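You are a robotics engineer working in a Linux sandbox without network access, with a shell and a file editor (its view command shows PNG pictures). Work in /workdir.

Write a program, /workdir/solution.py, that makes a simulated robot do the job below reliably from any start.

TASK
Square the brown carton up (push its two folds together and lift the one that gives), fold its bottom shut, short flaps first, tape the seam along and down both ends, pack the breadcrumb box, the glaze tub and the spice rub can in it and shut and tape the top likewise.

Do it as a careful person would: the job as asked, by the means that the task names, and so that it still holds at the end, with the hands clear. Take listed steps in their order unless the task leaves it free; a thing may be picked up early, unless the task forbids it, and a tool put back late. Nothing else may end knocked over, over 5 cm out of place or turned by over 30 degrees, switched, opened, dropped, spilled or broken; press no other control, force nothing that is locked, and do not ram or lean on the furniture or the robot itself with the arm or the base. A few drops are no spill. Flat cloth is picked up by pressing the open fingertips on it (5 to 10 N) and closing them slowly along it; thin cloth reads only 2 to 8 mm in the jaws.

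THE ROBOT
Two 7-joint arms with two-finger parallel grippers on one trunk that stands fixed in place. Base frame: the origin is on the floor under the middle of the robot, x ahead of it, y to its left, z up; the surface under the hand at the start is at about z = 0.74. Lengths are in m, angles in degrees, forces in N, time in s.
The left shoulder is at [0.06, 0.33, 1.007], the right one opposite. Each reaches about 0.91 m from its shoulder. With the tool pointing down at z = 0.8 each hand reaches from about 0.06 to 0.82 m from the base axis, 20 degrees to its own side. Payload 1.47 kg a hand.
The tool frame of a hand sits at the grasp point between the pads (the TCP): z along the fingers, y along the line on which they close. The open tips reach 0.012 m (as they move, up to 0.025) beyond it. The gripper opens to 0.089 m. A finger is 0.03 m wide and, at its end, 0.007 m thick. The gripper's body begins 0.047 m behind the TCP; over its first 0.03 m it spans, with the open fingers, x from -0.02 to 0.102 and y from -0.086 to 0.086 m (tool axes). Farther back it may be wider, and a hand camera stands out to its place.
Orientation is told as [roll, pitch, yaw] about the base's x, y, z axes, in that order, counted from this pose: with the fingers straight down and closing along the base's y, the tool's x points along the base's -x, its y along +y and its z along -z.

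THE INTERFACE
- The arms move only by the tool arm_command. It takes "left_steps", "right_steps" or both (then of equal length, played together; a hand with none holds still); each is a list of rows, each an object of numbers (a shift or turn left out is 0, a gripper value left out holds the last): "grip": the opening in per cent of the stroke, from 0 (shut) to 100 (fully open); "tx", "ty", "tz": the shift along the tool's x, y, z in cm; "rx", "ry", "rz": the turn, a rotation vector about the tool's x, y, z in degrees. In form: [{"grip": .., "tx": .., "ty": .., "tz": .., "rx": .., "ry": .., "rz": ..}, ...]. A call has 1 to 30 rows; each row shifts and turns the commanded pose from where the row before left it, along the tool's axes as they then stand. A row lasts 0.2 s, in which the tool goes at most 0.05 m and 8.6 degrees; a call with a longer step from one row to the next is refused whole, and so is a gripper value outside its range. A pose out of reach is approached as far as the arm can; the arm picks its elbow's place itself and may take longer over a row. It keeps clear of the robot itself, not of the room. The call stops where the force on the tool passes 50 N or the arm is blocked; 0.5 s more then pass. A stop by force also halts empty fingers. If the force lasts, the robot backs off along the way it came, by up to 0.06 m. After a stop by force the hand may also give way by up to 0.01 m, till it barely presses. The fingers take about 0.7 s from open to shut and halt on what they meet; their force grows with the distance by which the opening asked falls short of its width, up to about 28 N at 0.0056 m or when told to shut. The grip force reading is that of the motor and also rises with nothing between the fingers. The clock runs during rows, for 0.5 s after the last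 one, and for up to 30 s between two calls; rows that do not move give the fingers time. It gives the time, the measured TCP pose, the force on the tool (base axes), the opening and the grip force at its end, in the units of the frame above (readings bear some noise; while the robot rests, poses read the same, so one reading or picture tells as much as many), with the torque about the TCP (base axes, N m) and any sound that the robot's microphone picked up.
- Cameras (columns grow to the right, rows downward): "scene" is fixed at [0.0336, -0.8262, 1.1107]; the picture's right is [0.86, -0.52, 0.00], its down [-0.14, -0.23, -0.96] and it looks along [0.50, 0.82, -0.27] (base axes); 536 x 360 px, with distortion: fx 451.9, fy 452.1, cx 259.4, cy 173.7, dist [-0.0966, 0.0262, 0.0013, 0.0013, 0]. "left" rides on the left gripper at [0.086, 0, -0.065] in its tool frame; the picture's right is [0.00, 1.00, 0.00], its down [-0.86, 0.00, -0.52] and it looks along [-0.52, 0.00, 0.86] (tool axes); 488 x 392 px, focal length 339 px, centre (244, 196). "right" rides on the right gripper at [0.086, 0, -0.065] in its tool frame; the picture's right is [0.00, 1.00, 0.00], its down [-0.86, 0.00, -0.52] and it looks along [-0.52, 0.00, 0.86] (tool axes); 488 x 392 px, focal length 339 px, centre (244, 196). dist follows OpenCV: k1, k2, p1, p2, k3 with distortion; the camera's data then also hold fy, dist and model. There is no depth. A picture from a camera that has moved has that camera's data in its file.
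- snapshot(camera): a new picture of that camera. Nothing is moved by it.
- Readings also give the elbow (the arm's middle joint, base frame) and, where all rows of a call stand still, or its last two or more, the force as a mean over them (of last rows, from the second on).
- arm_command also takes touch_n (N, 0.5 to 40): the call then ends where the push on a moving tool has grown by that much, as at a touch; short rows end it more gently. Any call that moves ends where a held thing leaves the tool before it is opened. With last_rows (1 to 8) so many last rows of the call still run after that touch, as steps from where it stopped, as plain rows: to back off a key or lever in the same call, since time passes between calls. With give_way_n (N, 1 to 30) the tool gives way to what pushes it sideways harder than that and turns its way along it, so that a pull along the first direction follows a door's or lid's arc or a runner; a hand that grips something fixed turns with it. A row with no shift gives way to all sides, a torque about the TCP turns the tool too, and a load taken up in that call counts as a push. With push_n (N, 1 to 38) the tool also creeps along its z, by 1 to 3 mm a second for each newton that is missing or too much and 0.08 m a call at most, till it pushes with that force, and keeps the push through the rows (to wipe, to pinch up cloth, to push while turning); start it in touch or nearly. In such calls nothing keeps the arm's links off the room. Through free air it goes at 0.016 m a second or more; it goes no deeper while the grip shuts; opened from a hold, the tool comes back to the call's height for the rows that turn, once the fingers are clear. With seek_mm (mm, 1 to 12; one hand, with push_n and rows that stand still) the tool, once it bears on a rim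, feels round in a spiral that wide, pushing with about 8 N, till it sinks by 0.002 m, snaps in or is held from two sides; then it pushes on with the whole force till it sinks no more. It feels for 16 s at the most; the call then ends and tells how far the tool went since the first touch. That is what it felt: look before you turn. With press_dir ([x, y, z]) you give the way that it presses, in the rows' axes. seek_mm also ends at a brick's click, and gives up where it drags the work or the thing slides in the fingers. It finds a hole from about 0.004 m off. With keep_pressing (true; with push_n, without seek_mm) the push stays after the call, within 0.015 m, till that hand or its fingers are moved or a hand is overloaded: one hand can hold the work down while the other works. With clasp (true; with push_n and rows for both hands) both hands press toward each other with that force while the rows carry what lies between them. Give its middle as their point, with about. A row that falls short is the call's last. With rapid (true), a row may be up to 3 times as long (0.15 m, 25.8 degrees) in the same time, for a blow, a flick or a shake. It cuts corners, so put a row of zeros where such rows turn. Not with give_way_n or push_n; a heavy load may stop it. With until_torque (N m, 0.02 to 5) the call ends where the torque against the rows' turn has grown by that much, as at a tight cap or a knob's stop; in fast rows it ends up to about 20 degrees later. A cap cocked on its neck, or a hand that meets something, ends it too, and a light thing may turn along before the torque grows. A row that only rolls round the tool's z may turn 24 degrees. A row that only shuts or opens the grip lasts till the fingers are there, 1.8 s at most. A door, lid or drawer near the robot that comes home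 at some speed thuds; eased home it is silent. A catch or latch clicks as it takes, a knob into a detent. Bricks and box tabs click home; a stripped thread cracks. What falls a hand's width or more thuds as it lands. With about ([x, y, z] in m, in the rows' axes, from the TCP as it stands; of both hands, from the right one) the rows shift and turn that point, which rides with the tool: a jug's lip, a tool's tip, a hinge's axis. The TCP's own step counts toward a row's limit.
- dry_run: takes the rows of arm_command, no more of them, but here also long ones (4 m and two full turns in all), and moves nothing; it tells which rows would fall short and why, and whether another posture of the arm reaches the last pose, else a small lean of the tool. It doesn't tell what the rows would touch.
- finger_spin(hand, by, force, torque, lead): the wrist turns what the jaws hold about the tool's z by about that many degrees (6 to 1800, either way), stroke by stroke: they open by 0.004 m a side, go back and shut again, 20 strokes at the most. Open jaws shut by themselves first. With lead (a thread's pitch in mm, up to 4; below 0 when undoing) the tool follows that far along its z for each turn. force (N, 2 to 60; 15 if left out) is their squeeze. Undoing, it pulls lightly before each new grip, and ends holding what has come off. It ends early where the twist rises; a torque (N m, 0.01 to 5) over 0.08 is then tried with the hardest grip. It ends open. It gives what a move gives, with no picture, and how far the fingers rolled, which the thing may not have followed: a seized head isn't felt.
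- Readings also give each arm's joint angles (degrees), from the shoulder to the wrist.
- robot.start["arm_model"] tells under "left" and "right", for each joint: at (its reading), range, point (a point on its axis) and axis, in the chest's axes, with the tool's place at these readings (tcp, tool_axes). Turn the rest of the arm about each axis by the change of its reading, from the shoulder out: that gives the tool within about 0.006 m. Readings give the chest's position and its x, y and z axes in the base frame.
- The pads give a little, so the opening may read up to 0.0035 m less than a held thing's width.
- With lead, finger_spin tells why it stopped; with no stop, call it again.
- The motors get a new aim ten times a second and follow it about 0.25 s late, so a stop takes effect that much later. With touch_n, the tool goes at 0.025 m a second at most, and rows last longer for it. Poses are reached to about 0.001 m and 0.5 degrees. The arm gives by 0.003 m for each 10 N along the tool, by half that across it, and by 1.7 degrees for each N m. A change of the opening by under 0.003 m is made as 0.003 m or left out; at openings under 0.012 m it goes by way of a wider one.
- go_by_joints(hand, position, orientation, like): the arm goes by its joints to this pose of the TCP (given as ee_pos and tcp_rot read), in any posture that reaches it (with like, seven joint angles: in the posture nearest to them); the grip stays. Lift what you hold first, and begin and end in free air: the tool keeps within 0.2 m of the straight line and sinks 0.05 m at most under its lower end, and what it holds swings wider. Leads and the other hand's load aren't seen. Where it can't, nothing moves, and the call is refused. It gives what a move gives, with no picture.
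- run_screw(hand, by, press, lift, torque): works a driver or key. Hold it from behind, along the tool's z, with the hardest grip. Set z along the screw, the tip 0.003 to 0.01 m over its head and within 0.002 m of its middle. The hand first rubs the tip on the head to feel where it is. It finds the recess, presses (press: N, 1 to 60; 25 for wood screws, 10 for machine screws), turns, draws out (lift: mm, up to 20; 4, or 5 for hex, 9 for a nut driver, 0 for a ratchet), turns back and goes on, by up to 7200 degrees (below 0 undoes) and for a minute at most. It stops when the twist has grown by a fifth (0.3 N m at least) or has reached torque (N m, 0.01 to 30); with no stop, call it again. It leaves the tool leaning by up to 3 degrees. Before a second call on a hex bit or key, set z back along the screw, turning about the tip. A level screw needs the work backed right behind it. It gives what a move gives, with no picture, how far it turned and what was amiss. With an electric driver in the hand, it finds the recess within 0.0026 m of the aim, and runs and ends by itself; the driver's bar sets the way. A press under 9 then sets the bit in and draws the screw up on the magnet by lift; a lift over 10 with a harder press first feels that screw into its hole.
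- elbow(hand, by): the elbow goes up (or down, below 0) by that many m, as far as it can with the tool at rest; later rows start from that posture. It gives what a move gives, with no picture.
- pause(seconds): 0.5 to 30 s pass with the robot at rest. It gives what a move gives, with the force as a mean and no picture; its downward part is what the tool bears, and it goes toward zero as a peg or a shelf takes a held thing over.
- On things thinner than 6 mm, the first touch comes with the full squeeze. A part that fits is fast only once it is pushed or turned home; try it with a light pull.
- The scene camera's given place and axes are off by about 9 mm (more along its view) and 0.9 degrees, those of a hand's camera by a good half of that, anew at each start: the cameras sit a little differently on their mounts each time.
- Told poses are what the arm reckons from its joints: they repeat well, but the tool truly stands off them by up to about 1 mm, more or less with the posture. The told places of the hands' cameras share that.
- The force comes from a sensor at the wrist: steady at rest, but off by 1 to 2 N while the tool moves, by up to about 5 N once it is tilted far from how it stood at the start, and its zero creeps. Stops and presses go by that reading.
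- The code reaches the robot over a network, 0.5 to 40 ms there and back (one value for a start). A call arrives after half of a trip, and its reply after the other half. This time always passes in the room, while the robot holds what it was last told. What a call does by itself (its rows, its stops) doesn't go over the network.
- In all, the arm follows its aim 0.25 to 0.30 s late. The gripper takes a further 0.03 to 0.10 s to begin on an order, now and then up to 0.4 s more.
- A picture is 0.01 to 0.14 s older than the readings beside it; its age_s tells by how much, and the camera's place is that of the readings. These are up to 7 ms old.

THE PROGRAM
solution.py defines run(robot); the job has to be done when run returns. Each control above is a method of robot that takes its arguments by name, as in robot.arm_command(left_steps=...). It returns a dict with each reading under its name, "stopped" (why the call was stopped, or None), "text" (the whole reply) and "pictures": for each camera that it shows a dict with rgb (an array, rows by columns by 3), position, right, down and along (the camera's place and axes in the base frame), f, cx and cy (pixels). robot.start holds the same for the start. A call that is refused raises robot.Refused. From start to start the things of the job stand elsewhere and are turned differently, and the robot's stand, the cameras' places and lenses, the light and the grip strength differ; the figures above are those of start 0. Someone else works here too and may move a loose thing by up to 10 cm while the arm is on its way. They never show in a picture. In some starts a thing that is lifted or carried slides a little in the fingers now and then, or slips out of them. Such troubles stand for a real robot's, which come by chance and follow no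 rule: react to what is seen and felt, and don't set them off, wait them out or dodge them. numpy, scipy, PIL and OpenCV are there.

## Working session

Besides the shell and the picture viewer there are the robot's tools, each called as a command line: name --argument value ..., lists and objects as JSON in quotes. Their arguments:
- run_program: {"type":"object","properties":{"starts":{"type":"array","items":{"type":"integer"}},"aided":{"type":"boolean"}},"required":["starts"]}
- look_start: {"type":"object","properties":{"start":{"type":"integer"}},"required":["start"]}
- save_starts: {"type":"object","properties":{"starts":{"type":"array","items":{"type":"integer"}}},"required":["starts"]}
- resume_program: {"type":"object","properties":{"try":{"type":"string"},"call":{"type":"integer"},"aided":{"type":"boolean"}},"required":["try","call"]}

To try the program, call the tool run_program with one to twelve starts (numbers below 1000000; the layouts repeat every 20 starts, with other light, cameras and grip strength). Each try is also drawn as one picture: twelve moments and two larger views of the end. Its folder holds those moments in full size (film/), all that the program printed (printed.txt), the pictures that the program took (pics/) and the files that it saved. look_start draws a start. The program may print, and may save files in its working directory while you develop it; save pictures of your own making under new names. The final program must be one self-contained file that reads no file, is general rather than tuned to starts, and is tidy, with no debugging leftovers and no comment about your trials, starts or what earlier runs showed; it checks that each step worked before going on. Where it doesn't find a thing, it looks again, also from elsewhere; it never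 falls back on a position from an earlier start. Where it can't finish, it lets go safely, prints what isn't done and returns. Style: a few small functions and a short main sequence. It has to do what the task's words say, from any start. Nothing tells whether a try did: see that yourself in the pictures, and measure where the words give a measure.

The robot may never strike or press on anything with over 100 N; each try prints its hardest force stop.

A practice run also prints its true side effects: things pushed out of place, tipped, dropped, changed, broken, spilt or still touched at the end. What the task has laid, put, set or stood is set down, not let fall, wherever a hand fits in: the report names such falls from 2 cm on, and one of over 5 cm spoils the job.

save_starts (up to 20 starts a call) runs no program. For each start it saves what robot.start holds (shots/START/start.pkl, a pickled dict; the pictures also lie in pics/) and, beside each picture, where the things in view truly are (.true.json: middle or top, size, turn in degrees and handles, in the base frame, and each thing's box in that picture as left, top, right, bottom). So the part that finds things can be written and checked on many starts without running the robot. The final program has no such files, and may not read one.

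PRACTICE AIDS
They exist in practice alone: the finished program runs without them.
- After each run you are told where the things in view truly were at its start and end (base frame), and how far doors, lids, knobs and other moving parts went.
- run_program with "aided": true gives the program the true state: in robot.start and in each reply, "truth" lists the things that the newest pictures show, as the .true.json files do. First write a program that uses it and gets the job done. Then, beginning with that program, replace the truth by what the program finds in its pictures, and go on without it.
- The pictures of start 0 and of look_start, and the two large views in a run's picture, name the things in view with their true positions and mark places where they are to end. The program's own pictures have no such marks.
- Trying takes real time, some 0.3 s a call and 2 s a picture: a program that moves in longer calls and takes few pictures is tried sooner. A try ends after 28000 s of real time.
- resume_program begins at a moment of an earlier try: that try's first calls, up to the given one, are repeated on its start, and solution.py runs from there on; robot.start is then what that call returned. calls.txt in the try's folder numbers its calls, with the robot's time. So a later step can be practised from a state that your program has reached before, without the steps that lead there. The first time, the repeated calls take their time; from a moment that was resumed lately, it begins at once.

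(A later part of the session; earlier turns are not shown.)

View /workdir/tmp/a.png

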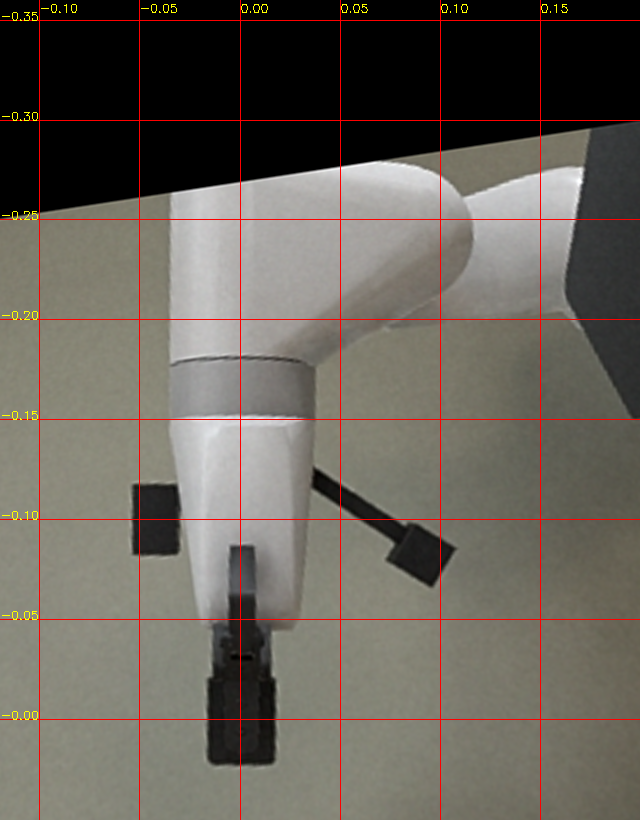

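View /workdir/tmp/b.png

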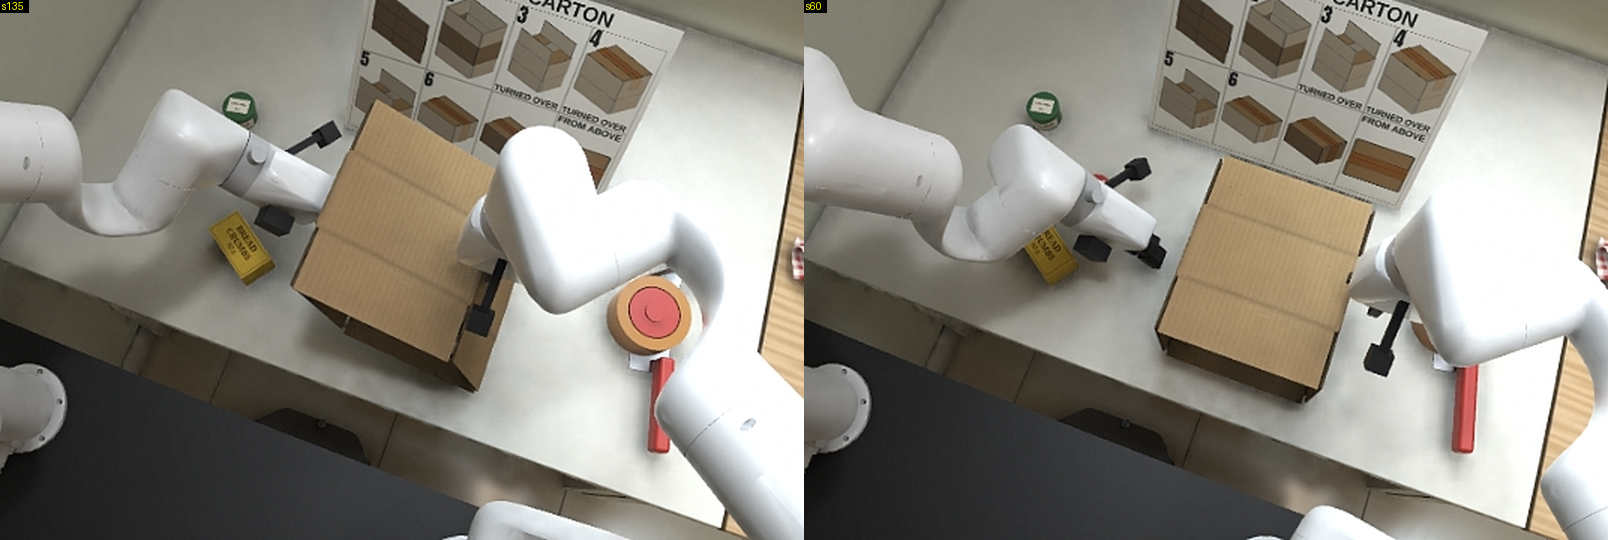

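```bash
cd /workdir; ls; ls dev runs; cat dev/lib0.py; cat dev/kin.py
```

```text
dev
pics
runs
shots
solution.py
start0
tmp
dev:
cam.py
e1.py
e2.py
e3.py
e4.py
e5.py
e6.py
e7.py
kin.py
last.sh
lib0.py
mk.sh
sheet.py

runs:
002_start5
003_start5
004_start5
005_start5
006_start5
007_start5
008_start5
009_start5
import numpy as np, cv2, json, pickle
from scipy.spatial.transform import Rotation as Rot, Slerp
from PIL import Image
np.set_printoptions(precision=4, suppress=True, linewidth=200)
R0 = np.diag([-1., 1., -1.])
X, Y, Z = np.eye(3)
def V(*a): return np.array(a, float)
def unit(v): return np.asarray(v, float) / np.linalg.norm(v)
def rot(axis, deg): return Rot.from_rotvec(unit(axis) * np.radians(deg)).as_matrix()
def from_rpy(r): return Rot.from_euler('xyz', r, degrees=True).as_matrix() @ R0
def to_rpy(R): return Rot.from_matrix(R @ R0.T).as_euler('xyz', degrees=True)
def frame(z, x):
    z = unit(z); x = unit(x - z * np.dot(x, z))
    return np.column_stack([x, np.cross(z, x), z])
def look_at(eye, target, up):
    """tool pose so that the hand camera sits at eye and looks at target; `up` ~ picture's up"""
    a = unit(target - eye); d = unit(-(up - a * np.dot(up, a))); r = np.cross(d, a)
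    C = np.column_stack([r, d, a])
    Ct = np.column_stack([V(0, 1, 0), unit(V(-.8566, 0, -.516)), unit(V(-.516, 0, .8566))])
    R = C @ Ct.T
    return eye - R @ V(.086, 0, -.065), R

class Abort(Exception): pass
def run(robot):
    try: main(Bot(robot))
    except Abort as e: print('ABORT', e)
class Bot:
    def __init__(s, robot):
        s.r = robot; s.last = robot.start; s.truth = {}; s.n = 0
        s.cmd = {}
        s.take(robot.start); s.sync()
        s.kin = {h: Kin({'arm_model': ARM, 'chest position': [0, 0, 1.007]}, h) for h in ('left', 'right')}
    def take(s, rep):
        if 'left_ee_pos' in rep: s.last = rep
        for t in rep.get('truth', []) or []:
            s.truth[t['name']] = t
        if rep.get('truth'): s.fresh = {t['name']: t for t in rep['truth']}
        return rep
    def pose(s, h): return np.array(s.last[h + '_ee_pos']), from_rpy(s.last[h + '_tcp_rot'])
    def force(s, h): return np.array(s.last[h + '_wrist_force'])
    def sync(s, h=None):
        for k in ([h] if h else ['left', 'right']): s.cmd[k] = s.pose(k)
    def show(s, tag=''):
        o = f"[{tag}] t={s.last['t']:.1f} stop={s.last.get('stopped')}"
        for h in ('left', 'right'):
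            o += f"\n   {h[0]} p={V(*s.last[h+'_ee_pos'])} r={s.last[h+'_tcp_rot']} F={s.last[h+'_wrist_force']} T={s.last[h+'_wrist_torque']} w={s.last[h+'_grip_width']} gf={s.last[h+'_grip_force']} q={s.last[h+'_joint angles']}"
        print(o)
    def snap(s, cam, name=None):
        rep = s.r.snapshot(camera=cam); s.take(rep)
        p = rep['pictures'][cam]
        if name: Image.fromarray(p['rgb']).save(name + '.png'); pickle.dump(p, open(name + '.pkl', 'wb'))
        return p
    def rows(s, h, poses):
        p, R = s.cmd[h]; out = []
        for q, Q, g in poses:
            d = R.T @ (q - p) * 100; w = Rot.from_matrix(R.T @ Q).as_rotvec(degrees=True)
            row = dict(tx=d[0], ty=d[1], tz=d[2], rx=w[0], ry=w[1], rz=w[2])
            if g is not None: row['grip'] = g
            out.append({k: float(v) for k, v in row.items()}); p, R = q, Q
        return out
    def play(s, left=None, right=None, **kw):
        """left/right: lists of (p,R,grip), one for a row"""
        n = max(len(left or []), len(right or []))
        paths = {h: list(P) + [P[-1]] * (n - len(P)) for h, P in (('left', left), ('right', right)) if P}
        for i in range(0, n, 30):
            args = {h + '_steps': s.rows(h, P[i:i + 30]) for h, P in paths.items()}
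            rep = s.take(s.r.arm_command(**args, **kw))
            for h, P in paths.items(): s.cmd[h] = P[i:i + 30][-1][:2]
            notes = [l for l in rep['text'].split('\n') if not l.startswith(('t:', 'left_', 'right_', 'chest', 'stops so', 'left joints allow', 'right joints allow', 'stopped'))]
            if notes: print('   NOTE', notes)
            if rep['stopped']:
                for h in paths: s.sync(h)
                if 'as much as was asked' not in rep['stopped']:
                    s.show('STOP'); s.snap('scene', 'stop'); raise Abort(rep['stopped'])
                break
            for h in paths:
                p, R = s.pose(h)
                if np.linalg.norm(p - s.cmd[h][0]) > .012 or Rot.from_matrix(R.T @ s.cmd[h][1]).magnitude() > .1:
                    print('SHORT', h, p - s.cmd[h][0]); s.sync(h)
        return rep
    def line(s, a, b, g=None, step=.04, turn=8., n=None):
        (p, R), (q, Q) = a, b
        w = Rot.from_matrix(R.T @ Q).as_rotvec()
        n = n or max(1, int(np.ceil(max(np.linalg.norm(q - p) / step, np.degrees(np.linalg.norm(w)) / turn))))
        return [(p + (q - p) * k / n, R @ Rot.from_rotvec(w * k / n).as_matrix(), g) for k in range(1, n + 1)]
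    def via(s, h, pts, g=None, step=.04, turn=8.):
        cur = s.cmd[h]; out = []
        for w in pts:
            nxt = (cur[0] if w[0] is None else np.asarray(w[0], float), cur[1] if w[1] is None else w[1])
            out += s.line(cur, nxt, w[2] if len(w) > 2 else g, step, turn); cur = nxt
        return out
    def go(s, h, p=None, R=None, g=None, step=.04, turn=8., **kw):
        return s.play(**{h: s.via(h, [(p, R)], g, step, turn)}, **kw)
    def grip(s, h, g):
        return s.play(**{h: [(*s.cmd[h], g)]})
    def joints(s, h, p, R, like=None):
        kw = {} if like is None else dict(like=[float(v) for v in like])
        rep = s.take(s.r.go_by_joints(hand=h, position=[float(v) for v in p], orientation=[float(v) for v in to_rpy(R)], **kw))
        s.sync(h)
        if rep['stopped']: print('STOPPED', rep['stopped'])
        return rep
    def carton(s):
        T = dict(sorted(s.fresh.items())); o = ''
        for n, t in T.items():
            if n.startswith('brown carton ') and 'now' in t and (abs(t['now']) > 1.5): o += f" {''.join(w[0] for w in n.split()[2:])}={t['now']}"
        c = T.get('brown carton', {})
        return o + f" | {c.get('centre')} yaw {c.get('yaw')} tilt {c.get('tilt')}"
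    def brief(s, tag=''):
        print(f"[{tag}] t={s.last['t']:.1f} FL={s.last['left_wrist_force']} FR={s.last['right_wrist_force']}" + s.carton())
    def posture(s, h, p, R, bias):
        k = Kin(s.start0, h) if hasattr(s, 'start0') else s.kin[h]
        q, e = k.ik(p, R, V(*bias), bias=V(*bias))
        print('posture', h, q.round(), round(e, 4), 'elbow', k.fk(q)[2][3])
        return s.joints(h, p, R, like=q)
    def ready(s, h, pts):
        """go by joints to the first of these poses, in the posture that suits the rest best"""
        poses = [pts[0]]
        for w in pts[1:]: poses += s.line(poses[-1][:2], w[:2], step=.05, turn=15)
        w, q, q1 = best_posture(s.kin[h], h, poses, V(*s.last[h + '_joint angles']))
        print('ready', h, round(w, 2), q.round(), q1.round())
        if w > 8: raise Abort('bad posture')
        return s.joints(h, *pts[0][:2], like=q)
class Kin:
    def __init__(s, start, h):
        m = start['arm_model'][h]
        s.at = np.array(m['at']); s.lo, s.hi = np.array(m['range']).T
        s.pt = np.array(m['point']) + np.array(start['chest position'])
        s.ax = np.array([unit(a) for a in m['axis']])
        s.tcp = np.array(m['tcp']) + np.array(start['chest position'])
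        u, _, vt = np.linalg.svd(np.array(m['tool_axes']).T); s.R = u @ vt
        s.K = [np.cross(np.eye(3), a) for a in s.ax]
    def fk(s, q):
        R, t = np.eye(3), np.zeros(3); pts, axs = [], []
        for a, p, K, d in zip(s.ax, s.pt, s.K, np.radians(q - s.at)):
            pts.append(R @ p + t); axs.append(R @ a)
            Q = np.eye(3) + np.sin(d) * K + (1 - np.cos(d)) * K @ K
            t = t + R @ (p - Q @ p); R = R @ Q
        return R @ s.tcp + t, R @ s.R, np.array(pts), np.array(axs)
    def ik(s, p, R, q0, bias=None, iters=60):
        q = np.array(q0, float)
        for it in range(iters):
            x, Q, pts, axs = s.fk(q)
            e = np.r_[p - x, .3 * Rot.from_matrix(R @ Q.T).as_rotvec()]
            J = np.vstack([np.cross(axs, x - pts).T, .3 * axs.T])
            Ji = J.T @ np.linalg.inv(J @ J.T + 1e-5 * np.eye(6))
            dq = Ji @ e
            if bias is not None and it < iters - 10: dq += (np.eye(7) - Ji @ J) @ np.radians(bias - q) * .3
            elif np.linalg.norm(e) < 1e-4: break
            q = np.clip(q + np.degrees(dq) * min(1, .4 / (np.abs(dq).max() + 1e-9)), s.lo, s.hi)
        return q, np.linalg.norm(e)
ARM = {'left': {'at': [24.67, -19.39, -4.36, 127.82, -1.53, 71.54, -158.98], 'range': [[-175.0, 175.0], [-116.0, 118.0], [-175.0, 175.0], [-3.0, 181.0], [-175.0, 175.0], [-95.0, 178.0], [-175.0, 175.0]], 'point': [[0.06, 0.33, 0.0], [0.06, 0.33, 0.0], [-0.0284, 0.3706, 0.2764], [0.0181, 0.3536, 0.2938], [0.345, 0.2301, 0.2587], [0.345, 0.2301, 0.2587], [0.4159, 0.2028, 0.1616]], 'axis': [[0.0, 0.0, -1.0], [0.4174, 0.9087, 0.0], [0.3017, -0.1386, -0.9433], [0.351, 0.936, -0.0253], [-0.8852, 0.3405, 0.317], [0.359, 0.9333, 0.0], [0.0003, -0.0002, 1.0]], 'slides': [False, False, False, False, False, False, False], 'tcp': [0.4158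, 0.2029, 0.0118], 'tool_axes': [[-1.0, 0.0004, 0.0003], [0.0004, 1.0, 0.0002], [-0.0003, 0.0002, -1.0]]}, 'right': {'at': [56.01, -11.15, -26.34, 112.66, -5.03, 77.36, -148.81], 'range': [[-175.0, 175.0], [-116.0, 118.0], [-175.0, 175.0], [-3.0, 181.0], [-175.0, 175.0], [-95.0, 178.0], [-175.0, 175.0]], 'point': [[0.06, -0.33, 0.0], [0.06, -0.33, 0.0], [0.0283, -0.377, 0.2875], [0.0734, -0.3517, 0.2966], [0.3773, -0.1757, 0.2972], [0.3773, -0.1757, 0.2972], [0.4423, -0.1362, 0.2003]], 'axis': [[0.0, 0.0, 1.0], [-0.8291, 0.5591, 0.0], [-0.1081, -0.1604, 0.9811], [-0.4997, 0.8619, 0.0858], [0.8347, 0.5056, -0.2181], [-0.518, 0.8554, 0.0003], [0.0005, 0.0007, -1.0]], 'slides': [False, False, False, False, False, False, False], 'tcp': [0.4424, -0.1361, 0.0505], 'tool_axes': [[-1.0, -0.0003, -0.0005], [-0.0003, 1.0, 0.0007], [0.0005, 0.0007, -1.0]]}}
def strain(k, h, q):
    _, _, P, A = k.fk(q)
    near = np.maximum(0, 25 - np.minimum(q - k.lo, k.hi - q)) / 10
    c = (near ** 2).sum() + (max(0, 35 - q[3]) / 10) ** 2
    if h == 'left': c += (max(0, (P[3] + .1 * A[3])[1] - .39) / .015) ** 2
    c += (max(0, 1.2 - P[3][2]) / .1) ** 2 + (max(0, .2 - abs(P[3][1])) / .06) ** 2
    return c
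def follow(k, h, q, poses):
    worst = 0
    for p, R, *_ in poses:
        q, e = k.ik(p, R, q, iters=12)
        if e > 2e-3: return 1e3 + e, q
        worst = max(worst, strain(k, h, q))
    return worst, q
def best_posture(k, h, poses, now):
    p, R = poses[0][:2]; sgn = -1 if h == 'left' else 1
    head = sgn * np.degrees(np.arctan2(p[1] - k.pt[0][1], p[0] - k.pt[0][0]))
    seeds = [now] + [V(head - a, 15, a, 120, 0, 60, c) for a in (-50, -20, 0, 25, 55) for c in (-110, 0, 110)]
    out = []
    for s in seeds:
        q, e = k.ik(p, R, s, iters=40)
        if e < 1e-3:
            w, q1 = follow(k, h, q, poses)
            out.append((w + np.abs(q - now).max() / 400, q, q1))
    out.sort(key=lambda o: o[0])
    return out[0] if out else None
```

```bash
cd /workdir; cat dev/e7.py; cat dev/e4.py; cat dev/e6.py; cat dev/cam.py; cat dev/mk.sh; cat runs/009_start5/calls.txt | cut -c1-200
```

```text
def main(b):
    C = b.truth['brown carton']; c = V(*C['centre']); c[2] = .74
    u = rot(Z, C['yaw']) @ X; a = np.cross(Z, u)   # u toward the right fold, a toward the top flaps
    R = frame(-Z, -a)
    R2 = frame(-Z, a)
    PL, PR = V(0, .007, .017), V(0, .007, .017)
    def hands(lf, th, roll, tilt):
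        Q = rot(a, -roll); t = np.radians(th)
        rf = lf + Q @ (u * (.21 + .15 * np.cos(t)) + Z * .15 * np.sin(t))
        RL = rot(a, -tilt) @ R2
        return (lf - RL @ PL, RL, None), (rf - R @ PR, R, None)
    lf = c - u * .106 + Z * .009
    L, Rr = hands(lf, 0, 0, 0)
    b.ready('left', [(L[0] - u * .015 + Z * .12, R2), (L[0], R2), hands(lf + u * .1 + Z * .03, 90, 0, 55)[0]])
    b.ready('right', [(Rr[0] + u * .02 + Z * .12, R), (Rr[0], R), hands(lf + u * .1, 120, 0, 50)[1]])
    b.play(left=b.via('left', [(L[0] - u * .01 + Z * .05, R2), (L[0] - u * .01, R2)], 0, step=.015), right=b.via('right', [(Rr[0] + u * .015 + Z * .05, R), (Rr[0] + u * .015, R)], 0, step=.015))
    b.play(left=b.via('left', [L[:2]], step=.004), right=b.via('right', [Rr[:2]], step=.004))
    b.take(b.r.pause(seconds=.5)); b.snap('scene'); b.brief('pinch')
    def state(th):
        k = np.clip((th - 25) / 50, 0, 1)
        roll = np.clip((th - 90) * .7, 0, 40)
        return hands(lf + u * .10 * np.clip((th - 15) / 60, 0, 1) + Z * (.02 * k + .21 * np.sin(np.radians(roll))), th, -roll, 55 * k)
    def sweep(t0, t1):
        S = [state(t) for t in np.linspace(t0, t1, int(abs(t1 - t0) / 3) + 2)[1:]]
        b.play(left=[s[0] for s in S] + [S[-1][0]] * 3, right=[s[1] for s in S] + [S[-1][1]] * 3)
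        b.snap('scene', f's{t1}'); b.brief(t1)
    ts = [0, 45, 90, 105, 120, 135, 120, 105, 90, 80, 70, 60]
    for t0, t1 in zip(ts, ts[1:]):
        sweep(t0, t1)
        if t1 == 135:
            for i in range(2): b.take(b.r.pause(seconds=8)); b.brief('wait')
ROLLER = V(.177, .034, 0)     # in the tool frame, camera on the nose side
def gun_pose(roller, sdir, beta):
    a = np.radians(beta); R = frame(np.cross(sdir, Z), -sdir * np.cos(a) - Z * np.sin(a))
    return roller - R @ ROLLER, R
def run(robot):
    b = Bot(robot)
    G = b.truth['red tape gun']; c = V(*G['centre']); u = rot(Z, G['yaw']) @ X; v = np.cross(Z, u)
    R = frame(-Z, u); g = c - u * .036 - v * .017
    b.posture('right', g + Z * .2, R, [-20, 10, 0, 110, 0, 60, 0]); b.show('above')
    b.snap('right', 'r0')
    b.go('right', g + Z * .06, g=45)
    b.go('right', g, step=.01, touch_n=5); b.take(robot.pause(seconds=.5)); b.show('down')
    b.grip('right', 0); b.take(robot.pause(seconds=.5)); b.show('grip')
    b.snap('right', 'r1')
    b.go('right', g + Z * .2, step=.02); b.take(robot.pause(seconds=.5)); b.show('lift')
    b.snap('right', 'r2'); print(b.truth['red tape gun'])
    p, R = gun_pose(V(.53, -.1, .87), -X, 45)
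    b.go('right', p, R); b.take(robot.pause(seconds=.5)); b.show('upright')
    b.snap('scene', 's0'); print(b.truth['red tape gun'])
    nose = V(.53, -.1, .87)
    b.posture('left', V(.42, .15, 1.0), rot(Z, -30) @ R0, [20, 0, 20, 120, 0, 60, -90])
    for i, (d, up) in enumerate([(V(-.3, 1, .5), -Z), (V(.2, 1, .5), -Z), (V(.6, .6, .6), -Z)]):
        p, R = look_at(nose + unit(d) * .2, nose, up)
        b.go('left', p, R); b.show(f'l{i}'); b.snap('left', f'l{i}')
ROLLER = V(.177, .034, 0)     # in the tool frame, camera on the nose side
def gun_pose(roller, sdir, beta):
    a = np.radians(beta); R = frame(np.cross(sdir, Z), -sdir * np.cos(a) - Z * np.sin(a))
    return roller - R @ ROLLER, R
def run(robot):
    b = Bot(robot)
    def rep(tag):
        b.take(robot.pause(seconds=.5))
        p, R = b.pose('right'); print(tag, 'roller', p + R @ ROLLER, 'dF', b.force('right') - F0, 'dT', V(*b.last['right_wrist_torque']) - T0, 'FL', b.force('left'), 'w', b.last['right_grip_width'], [l for l in b.last['text'].split('\n') if 'sound' in l or 'hear' in l])
    R = frame(V(0, -.6, -.8), Y)
    b.ready('left', [(V(.47, .0, .88), R), (V(.47, .0, .78), R)])
    b.go('left', V(.47, .0, .79), g=0)
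    b.go('left', V(.47, .0, .75), touch_n=8, step=.01); b.show('hold')
    n = V(.52, -.13, .78)
    b.go('right', *gun_pose(n, -X, 70)); b.take(robot.pause(seconds=.5)); F0 = b.force('right'); T0 = V(*b.last['right_wrist_torque'])
    b.go('right', *gun_pose(n - Z * .03, -X, 70), touch_n=3, step=.003); rep('touch'); b.snap('left', 'l0')
    p, R = b.pose('right'); n = p + R @ ROLLER
    b.go('right', *gun_pose(n - Z * .002, -X, 70)); rep('press')
    n = n - Z * .002
    for i in range(4):
        n = n - X * .02
        b.go('right', *gun_pose(n, -X, 70), step=.005); rep('drag')
    b.snap('left', 'l1'); b.snap('scene', 's1')
    for i in range(3):
        n = n - X * .01 + Z * .005
        b.go('right', *gun_pose(n, -X, 70), step=.005); rep('lift')
    b.snap('left', 'l2')
    for beta in (90, 110, 120, 130, 140):
        b.go('right', *gun_pose(n, -X, beta), turn=4); rep(beta)
    b.snap('left', 'l3'); b.snap('scene', 's3')
    b.go('right', *gun_pose(n + V(-.03, 0, .06), -X, 130), step=.005); rep('away')
    b.snap('left', 'l4')
def cam_axes(c): return np.array([c['right'], c['down'], c['along']], float)
def project(c, P):
    q = (np.atleast_2d(P) - np.asarray(c['position'])) @ cam_axes(c).T
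    x, y = q[:, 0] / q[:, 2], q[:, 1] / q[:, 2]
    if c.get('dist') is not None:
        k1, k2, p1, p2, k3 = c['dist']; r2 = x * x + y * y; s = 1 + k1 * r2 + k2 * r2 ** 2 + k3 * r2 ** 3
        x, y = x * s + 2 * p1 * x * y + p2 * (r2 + 2 * x * x), y * s + p1 * (r2 + 2 * y * y) + 2 * p2 * x * y
    return np.column_stack([c['f'] * x + c['cx'], c.get('fy', c['f']) * y + c['cy']])
def rays(c, uv):
    uv = np.atleast_2d(np.asarray(uv, float))
    K = np.array([[c['f'], 0, c['cx']], [0, c.get('fy', c['f']), c['cy']], [0, 0, 1.]])
    xy = cv2.undistortPoints(uv[:, None], K, np.array(c['dist'], float) if c.get('dist') is not None else None)[:, 0]
    return np.column_stack([xy, np.ones(len(xy))]) @ cam_axes(c)
def on_plane(c, uv, z):
    d = rays(c, uv); o = np.asarray(c['position'])
    return o + d * ((z - o[2]) / d[:, 2])[:, None]
def ortho(c, z, x0, x1, y0, y1, res):
    """top view: rows run along -x, columns along -y"""
    xs = np.arange(x1, x0, -res); ys = np.arange(y1, y0, -res)
    P = np.stack([*np.meshgrid(xs, ys, indexing='ij'), np.full((len(xs), len(ys)), z)], -1).reshape(-1, 3)
    q = (P - np.asarray(c['position'])) @ cam_axes(c).T
    uv = project(c, P); uv[(q[:, 2] < .01) | (np.hypot(q[:,0],q[:,1]) > 1.2*q[:,2])] = -9
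    uv = uv.reshape(len(xs), len(ys), 2).astype(np.float32)
    return cv2.remap(c['rgb'], uv[..., 0], uv[..., 1], cv2.INTER_LINEAR)
#!/bin/bash
cd /workdir; cat "$@" > solution.py; python3 -c "import ast;ast.parse(open('solution.py').read())"
1 4.6 s go_by_joints
2 6.5 s go_by_joints
3 8.8 s arm_command
4 10.2 s arm_command
5 11.2 s pause
6 11.2 s snapshot
7 15.6 s arm_command
8 15.6 s snapshot
9 20.1 s arm_command
10 20.1 s snapshot
11 22.5 s arm_command
12 22.5 s snapshot
13 25.0 s arm_command
14 25.0 s snapshot
15 27.5 s arm_command
16 27.5 s snapshot
17 36.1 s pause
18 44.6 s pause
19 47.0 s arm_command
20 47.0 s snapshot
21 49.4 s arm_command
22 49.4 s snapshot
23 51.9 s arm_command
24 51.9 s snapshot
25 54.0 s arm_command
26 54.0 s snapshot
27 56.0 s arm_command
28 56.0 s snapshot
29 58.1 s arm_command
30 58.1 s snapshot
```

View /workdir/start0/pics/000_scene.png

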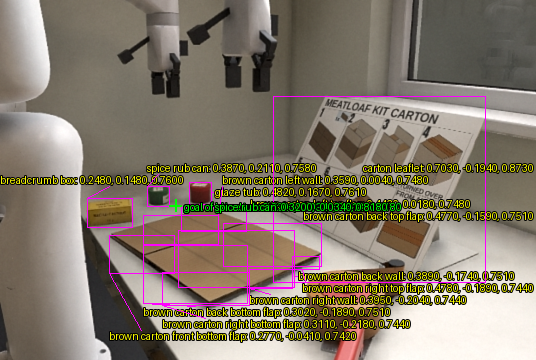

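```bash
cd /workdir; ls runs/009_start5 runs/009_start5/film runs/009_start5/pics | head -80; cat runs/009_start5/printed.txt | tail -40; python3 -c "
import json
d=json.load(open('shots/5/pics/000_scene.true.json'))
print(json.dumps(d)[:6000])"
```

```text
runs/009_start5:
calls.txt
film
film.png
pics
printed.txt
s105.pkl
s105.png
s120.pkl
s120.png
s135.pkl
s135.png
s45.pkl
s45.png
s60.pkl
s60.png
s70.pkl
s70.png
s80.pkl
s80.png
s90.pkl
s90.png
solution.py

runs/009_start5/film:
00_0s.png
01_6s.png
02_16s.png
03_20s.png
04_25s.png
05_27s.png
06_45s.png
07_47s.png
08_52s.png
09_54s.png
10_58s.png
11_58s.png

runs/009_start5/pics:
000_left.json
000_left.png
000_right.json
000_right.png
000_scene.json
000_scene.png
007_scene.json
007_scene.png
009_scene.json
009_scene.png
011_scene.json
011_scene.png
013_scene.json
013_scene.png
015_scene.json
015_scene.png
017_scene.json
017_scene.png
023_scene.json
023_scene.png
025_scene.json
025_scene.png
027_scene.json
027_scene.png
029_scene.json
029_scene.png
031_scene.json
031_scene.png
033_scene.json
033_scene.png
ready left 0.47 [ 60.   5. -23. 126.   2.  50.  35.] [ 17.  26.  17. 128.  99.  38. -59.]
ready right 0.13 [-105.   46.  108.  141.  -48.   66. -146.] [ -83.   37.  107.  137.  -41.   62. -130.]
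[pinch] t=11.2 FL=[0.0, 4.4, 1.0] FR=[-0.4, -4.9, 0.5] bw=178.0 lw=2.0 | [0.43, -0.069, 0.742] yaw -90.0 tilt 0
[45] t=15.6 FL=[0.0, 3.7, -2.1] FR=[-0.2, -3.5, 0.2] bw=132.8 lw=47.2 | [0.43, -0.123, 0.749] yaw -90.0 tilt 1
[90] t=20.1 FL=[0.4, 2.1, -2.3] FR=[-0.3, -1.5, 0.3] bw=86.6 lw=93.4 rw=93.4 | [0.43, -0.179, 0.765] yaw -90.0 tilt 1
[105] t=22.5 FL=[0.3, 2.9, -2.6] FR=[-0.1, -2.3, 0.8] bw=78.5 lw=101.5 rw=101.5 | [0.431, -0.194, 0.764] yaw -90.0 tilt 5
[120] t=25.0 FL=[0.2, 12.8, -1.7] FR=[0.0, -12.3, -0.6] bw=53.5 lw=126.5 rw=126.5 | [0.431, -0.21, 0.795] yaw -90.0 tilt 6
[135] t=27.5 FL=[-0.2, 19.3, 0.0] FR=[0.1, -18.8, -2.1] bw=45.0 lw=135.0 rw=135.0 | [0.43, -0.17, 0.811] yaw -91.0 tilt 24
[wait] t=36.1 FL=[-0.2, 19.5, 0.0] FR=[0.3, -18.6, -2.1] bw=45.0 lw=135.0 rw=135.0 | [0.43, -0.17, 0.811] yaw -91.0 tilt 24
[wait] t=44.6 FL=[0.1, 19.2, -0.1] FR=[0.1, -18.6, -2.3] bw=45.0 lw=135.0 rw=135.0 | [0.43, -0.17, 0.811] yaw -91.0 tilt 24
[120] t=47.0 FL=[0.6, 3.6, -1.4] FR=[-0.3, -3.0, -0.8] bw=53.4 lw=126.6 rw=126.6 | [0.43, -0.191, 0.799] yaw -89.0 tilt 13
[105] t=49.4 FL=[0.4, 0.8, -1.0] FR=[-0.3, 0.0, -0.4] bw=87.4 lw=92.6 | [0.43, -0.199, 0.742] yaw -90.0 tilt 0
[90] t=51.9 FL=[0.5, 0.7, -0.9] FR=[-0.2, 0.1, -0.2] bw=87.4 lw=92.6 | [0.43, -0.199, 0.742] yaw -90.0 tilt 0
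[80] t=54.0 FL=[0.7, 0.9, -0.9] FR=[-0.4, -0.1, -0.1] bw=87.4 lw=92.6 rw=92.6 | [0.43, -0.199, 0.742] yaw -90.0 tilt 0
[70] t=56.0 FL=[0.3, 0.7, -0.9] FR=[-0.1, 0.2, -0.4] bw=87.4 lw=92.6 rw=92.6 | [0.43, -0.199, 0.742] yaw -90.0 tilt 0
[60] t=58.1 FL=[0.4, 0.7, -0.8] FR=[-0.3, -0.2, -0.2] bw=87.4 lw=92.6 | [0.43, -0.199, 0.742] yaw -90.0 tilt 0
{"time_s": 0.0, "things": [{"name": "brown carton", "centre": [0.43, -0.073, 0.742], "size": [0.21, 0.101, 0.004], "yaw": -90.0, "tilt": 0, "foot_top_z": [0.74, 0.743]}, {"name": "breadcrumb box", "centre": [0.388, 0.125, 0.76], "size": [0.095, 0.052, 0.04], "yaw": -124.0, "tilt": 0, "foot_top_z": [0.74, 0.78], "box": [139, 139, 184, 190]}, {"name": "brown carton inside", "top": [0.385, -0.073, 0.818], "size": [0.198, 0.138], "yaw": -90.0}, {"name": "glaze tub", "centre": [0.491, 0.086, 0.761], "size": [0.054, 0.054, 0.043], "yaw": 125.0, "tilt": 0, "foot_top_z": [0.74, 0.783], "box": [182, 116, 208, 145]}, {"name": "spice rub can", "centre": [0.599, 0.223, 0.758], "size": [0.052, 0.052, 0.036], "yaw": -80.0, "tilt": 0, "foot_top_z": [0.74, 0.776], "box": [148, 61, 172, 87]}, {"name": "carton leaflet", "centre": [0.734, -0.148, 0.873], "size": [0.42, 0.193, 0.265], "yaw": -90.0, "tilt": 0, "foot_top_z": [0.74, 1.005], "box": [229, -20, 424, 141]}, {"name": "brown carton back top flap", "centre": [0.519, -0.223, 0.751], "handles": [[0.549, -0.223, 0.751]], "moves": "turns", "axis": [0.0, 1.0, 0.0], "pivot": [0.481, -0.223, 0.751], "now": 0.0, "shut_open": [90.0, 0.0], "box": [279, 137, 374, 196]}, {"name": "brown carton back wall", "centre": [0.43, -0.223, 0.751], "moves": "turns", "axis": [-1.0, 0.0, 0.0], "pivot": [0.43, -0.328, 0.749], "now": 178.0, "shut_open": [90.0, 0.0], "box": [262, 165, 367, 241]}, {"name": "brown carton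 front top flap", "centre": [0.519, -0.073, 0.742], "handles": [[0.549, -0.073, 0.742]], "moves": "turns", "axis": [0.0, -1.0, 0.0], "pivot": [0.481, -0.073, 0.742], "now": 0.0, "shut_open": [90.0, 0.0], "box": [229, 117, 289, 167]}, {"name": "brown carton left top flap", "centre": [0.515, -0.043, 0.748], "handles": [[0.545, -0.043, 0.748]], "moves": "turns", "axis": [0.0, 1.0, -0.03], "pivot": [0.477, -0.043, 0.748], "now": 0.0, "shut_open": [90.0, 0.0], "box": [216, 118, 287, 167]}, {"name": "red tape gun", "centre": [0.459, -0.484, 0.769], "size": [0.307, 0.125, 0.058], "yaw": 10.0, "tilt": 0, "foot_top_z": [0.74, 0.798], "handles": [[0.37, -0.517, 0.769]], "box": [404, 162, 471, 303]}, {"name": "brown carton back bottom flap", "centre": [0.341, -0.223, 0.751], "handles": [[0.311, -0.257, 0.751]], "moves": "turns", "axis": [0.0, -1.0, 0.0], "pivot": [0.379, -0.223, 0.751], "now": 0.0, "shut_open": [90.0, 0.0], "box": [251, 207, 353, 273]}, {"name": "brown carton left wall", "centre": [0.43, -0.043, 0.748], "moves": "turns", "axis": [-1.0, 0.0, 0.0], "pivot": [0.43, -0.118, 0.749], "now": 2.0, "shut_open": [90.0, 0.0], "box": [200, 145, 277, 205]}, {"name": "brown carton front bottom flap", "centre": [0.341, -0.073, 0.742], "handles": [[0.311, -0.039, 0.742]], "moves": "turns", "axis": [0.0, 1.0, 0.0], "pivot": [0.379, -0.073, 0.742], "now": 0.0, "shut_open": [90.0, 0.0], "box": [187, 207, 275, 249]}, {"name": "brown carton left bottom flap", "centre": [0.345, -0.043, 0.748], "handles": [[0.315, -0.067, 0.749]], "moves": "turns", "axis": [0.0, -1.0, 0.03], "pivot": [0.383, -0.043, 0.748], "now": 0.0, "shut_open": [90.0, 0.0], "box": [187, 183, 261, 237]}]}
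```

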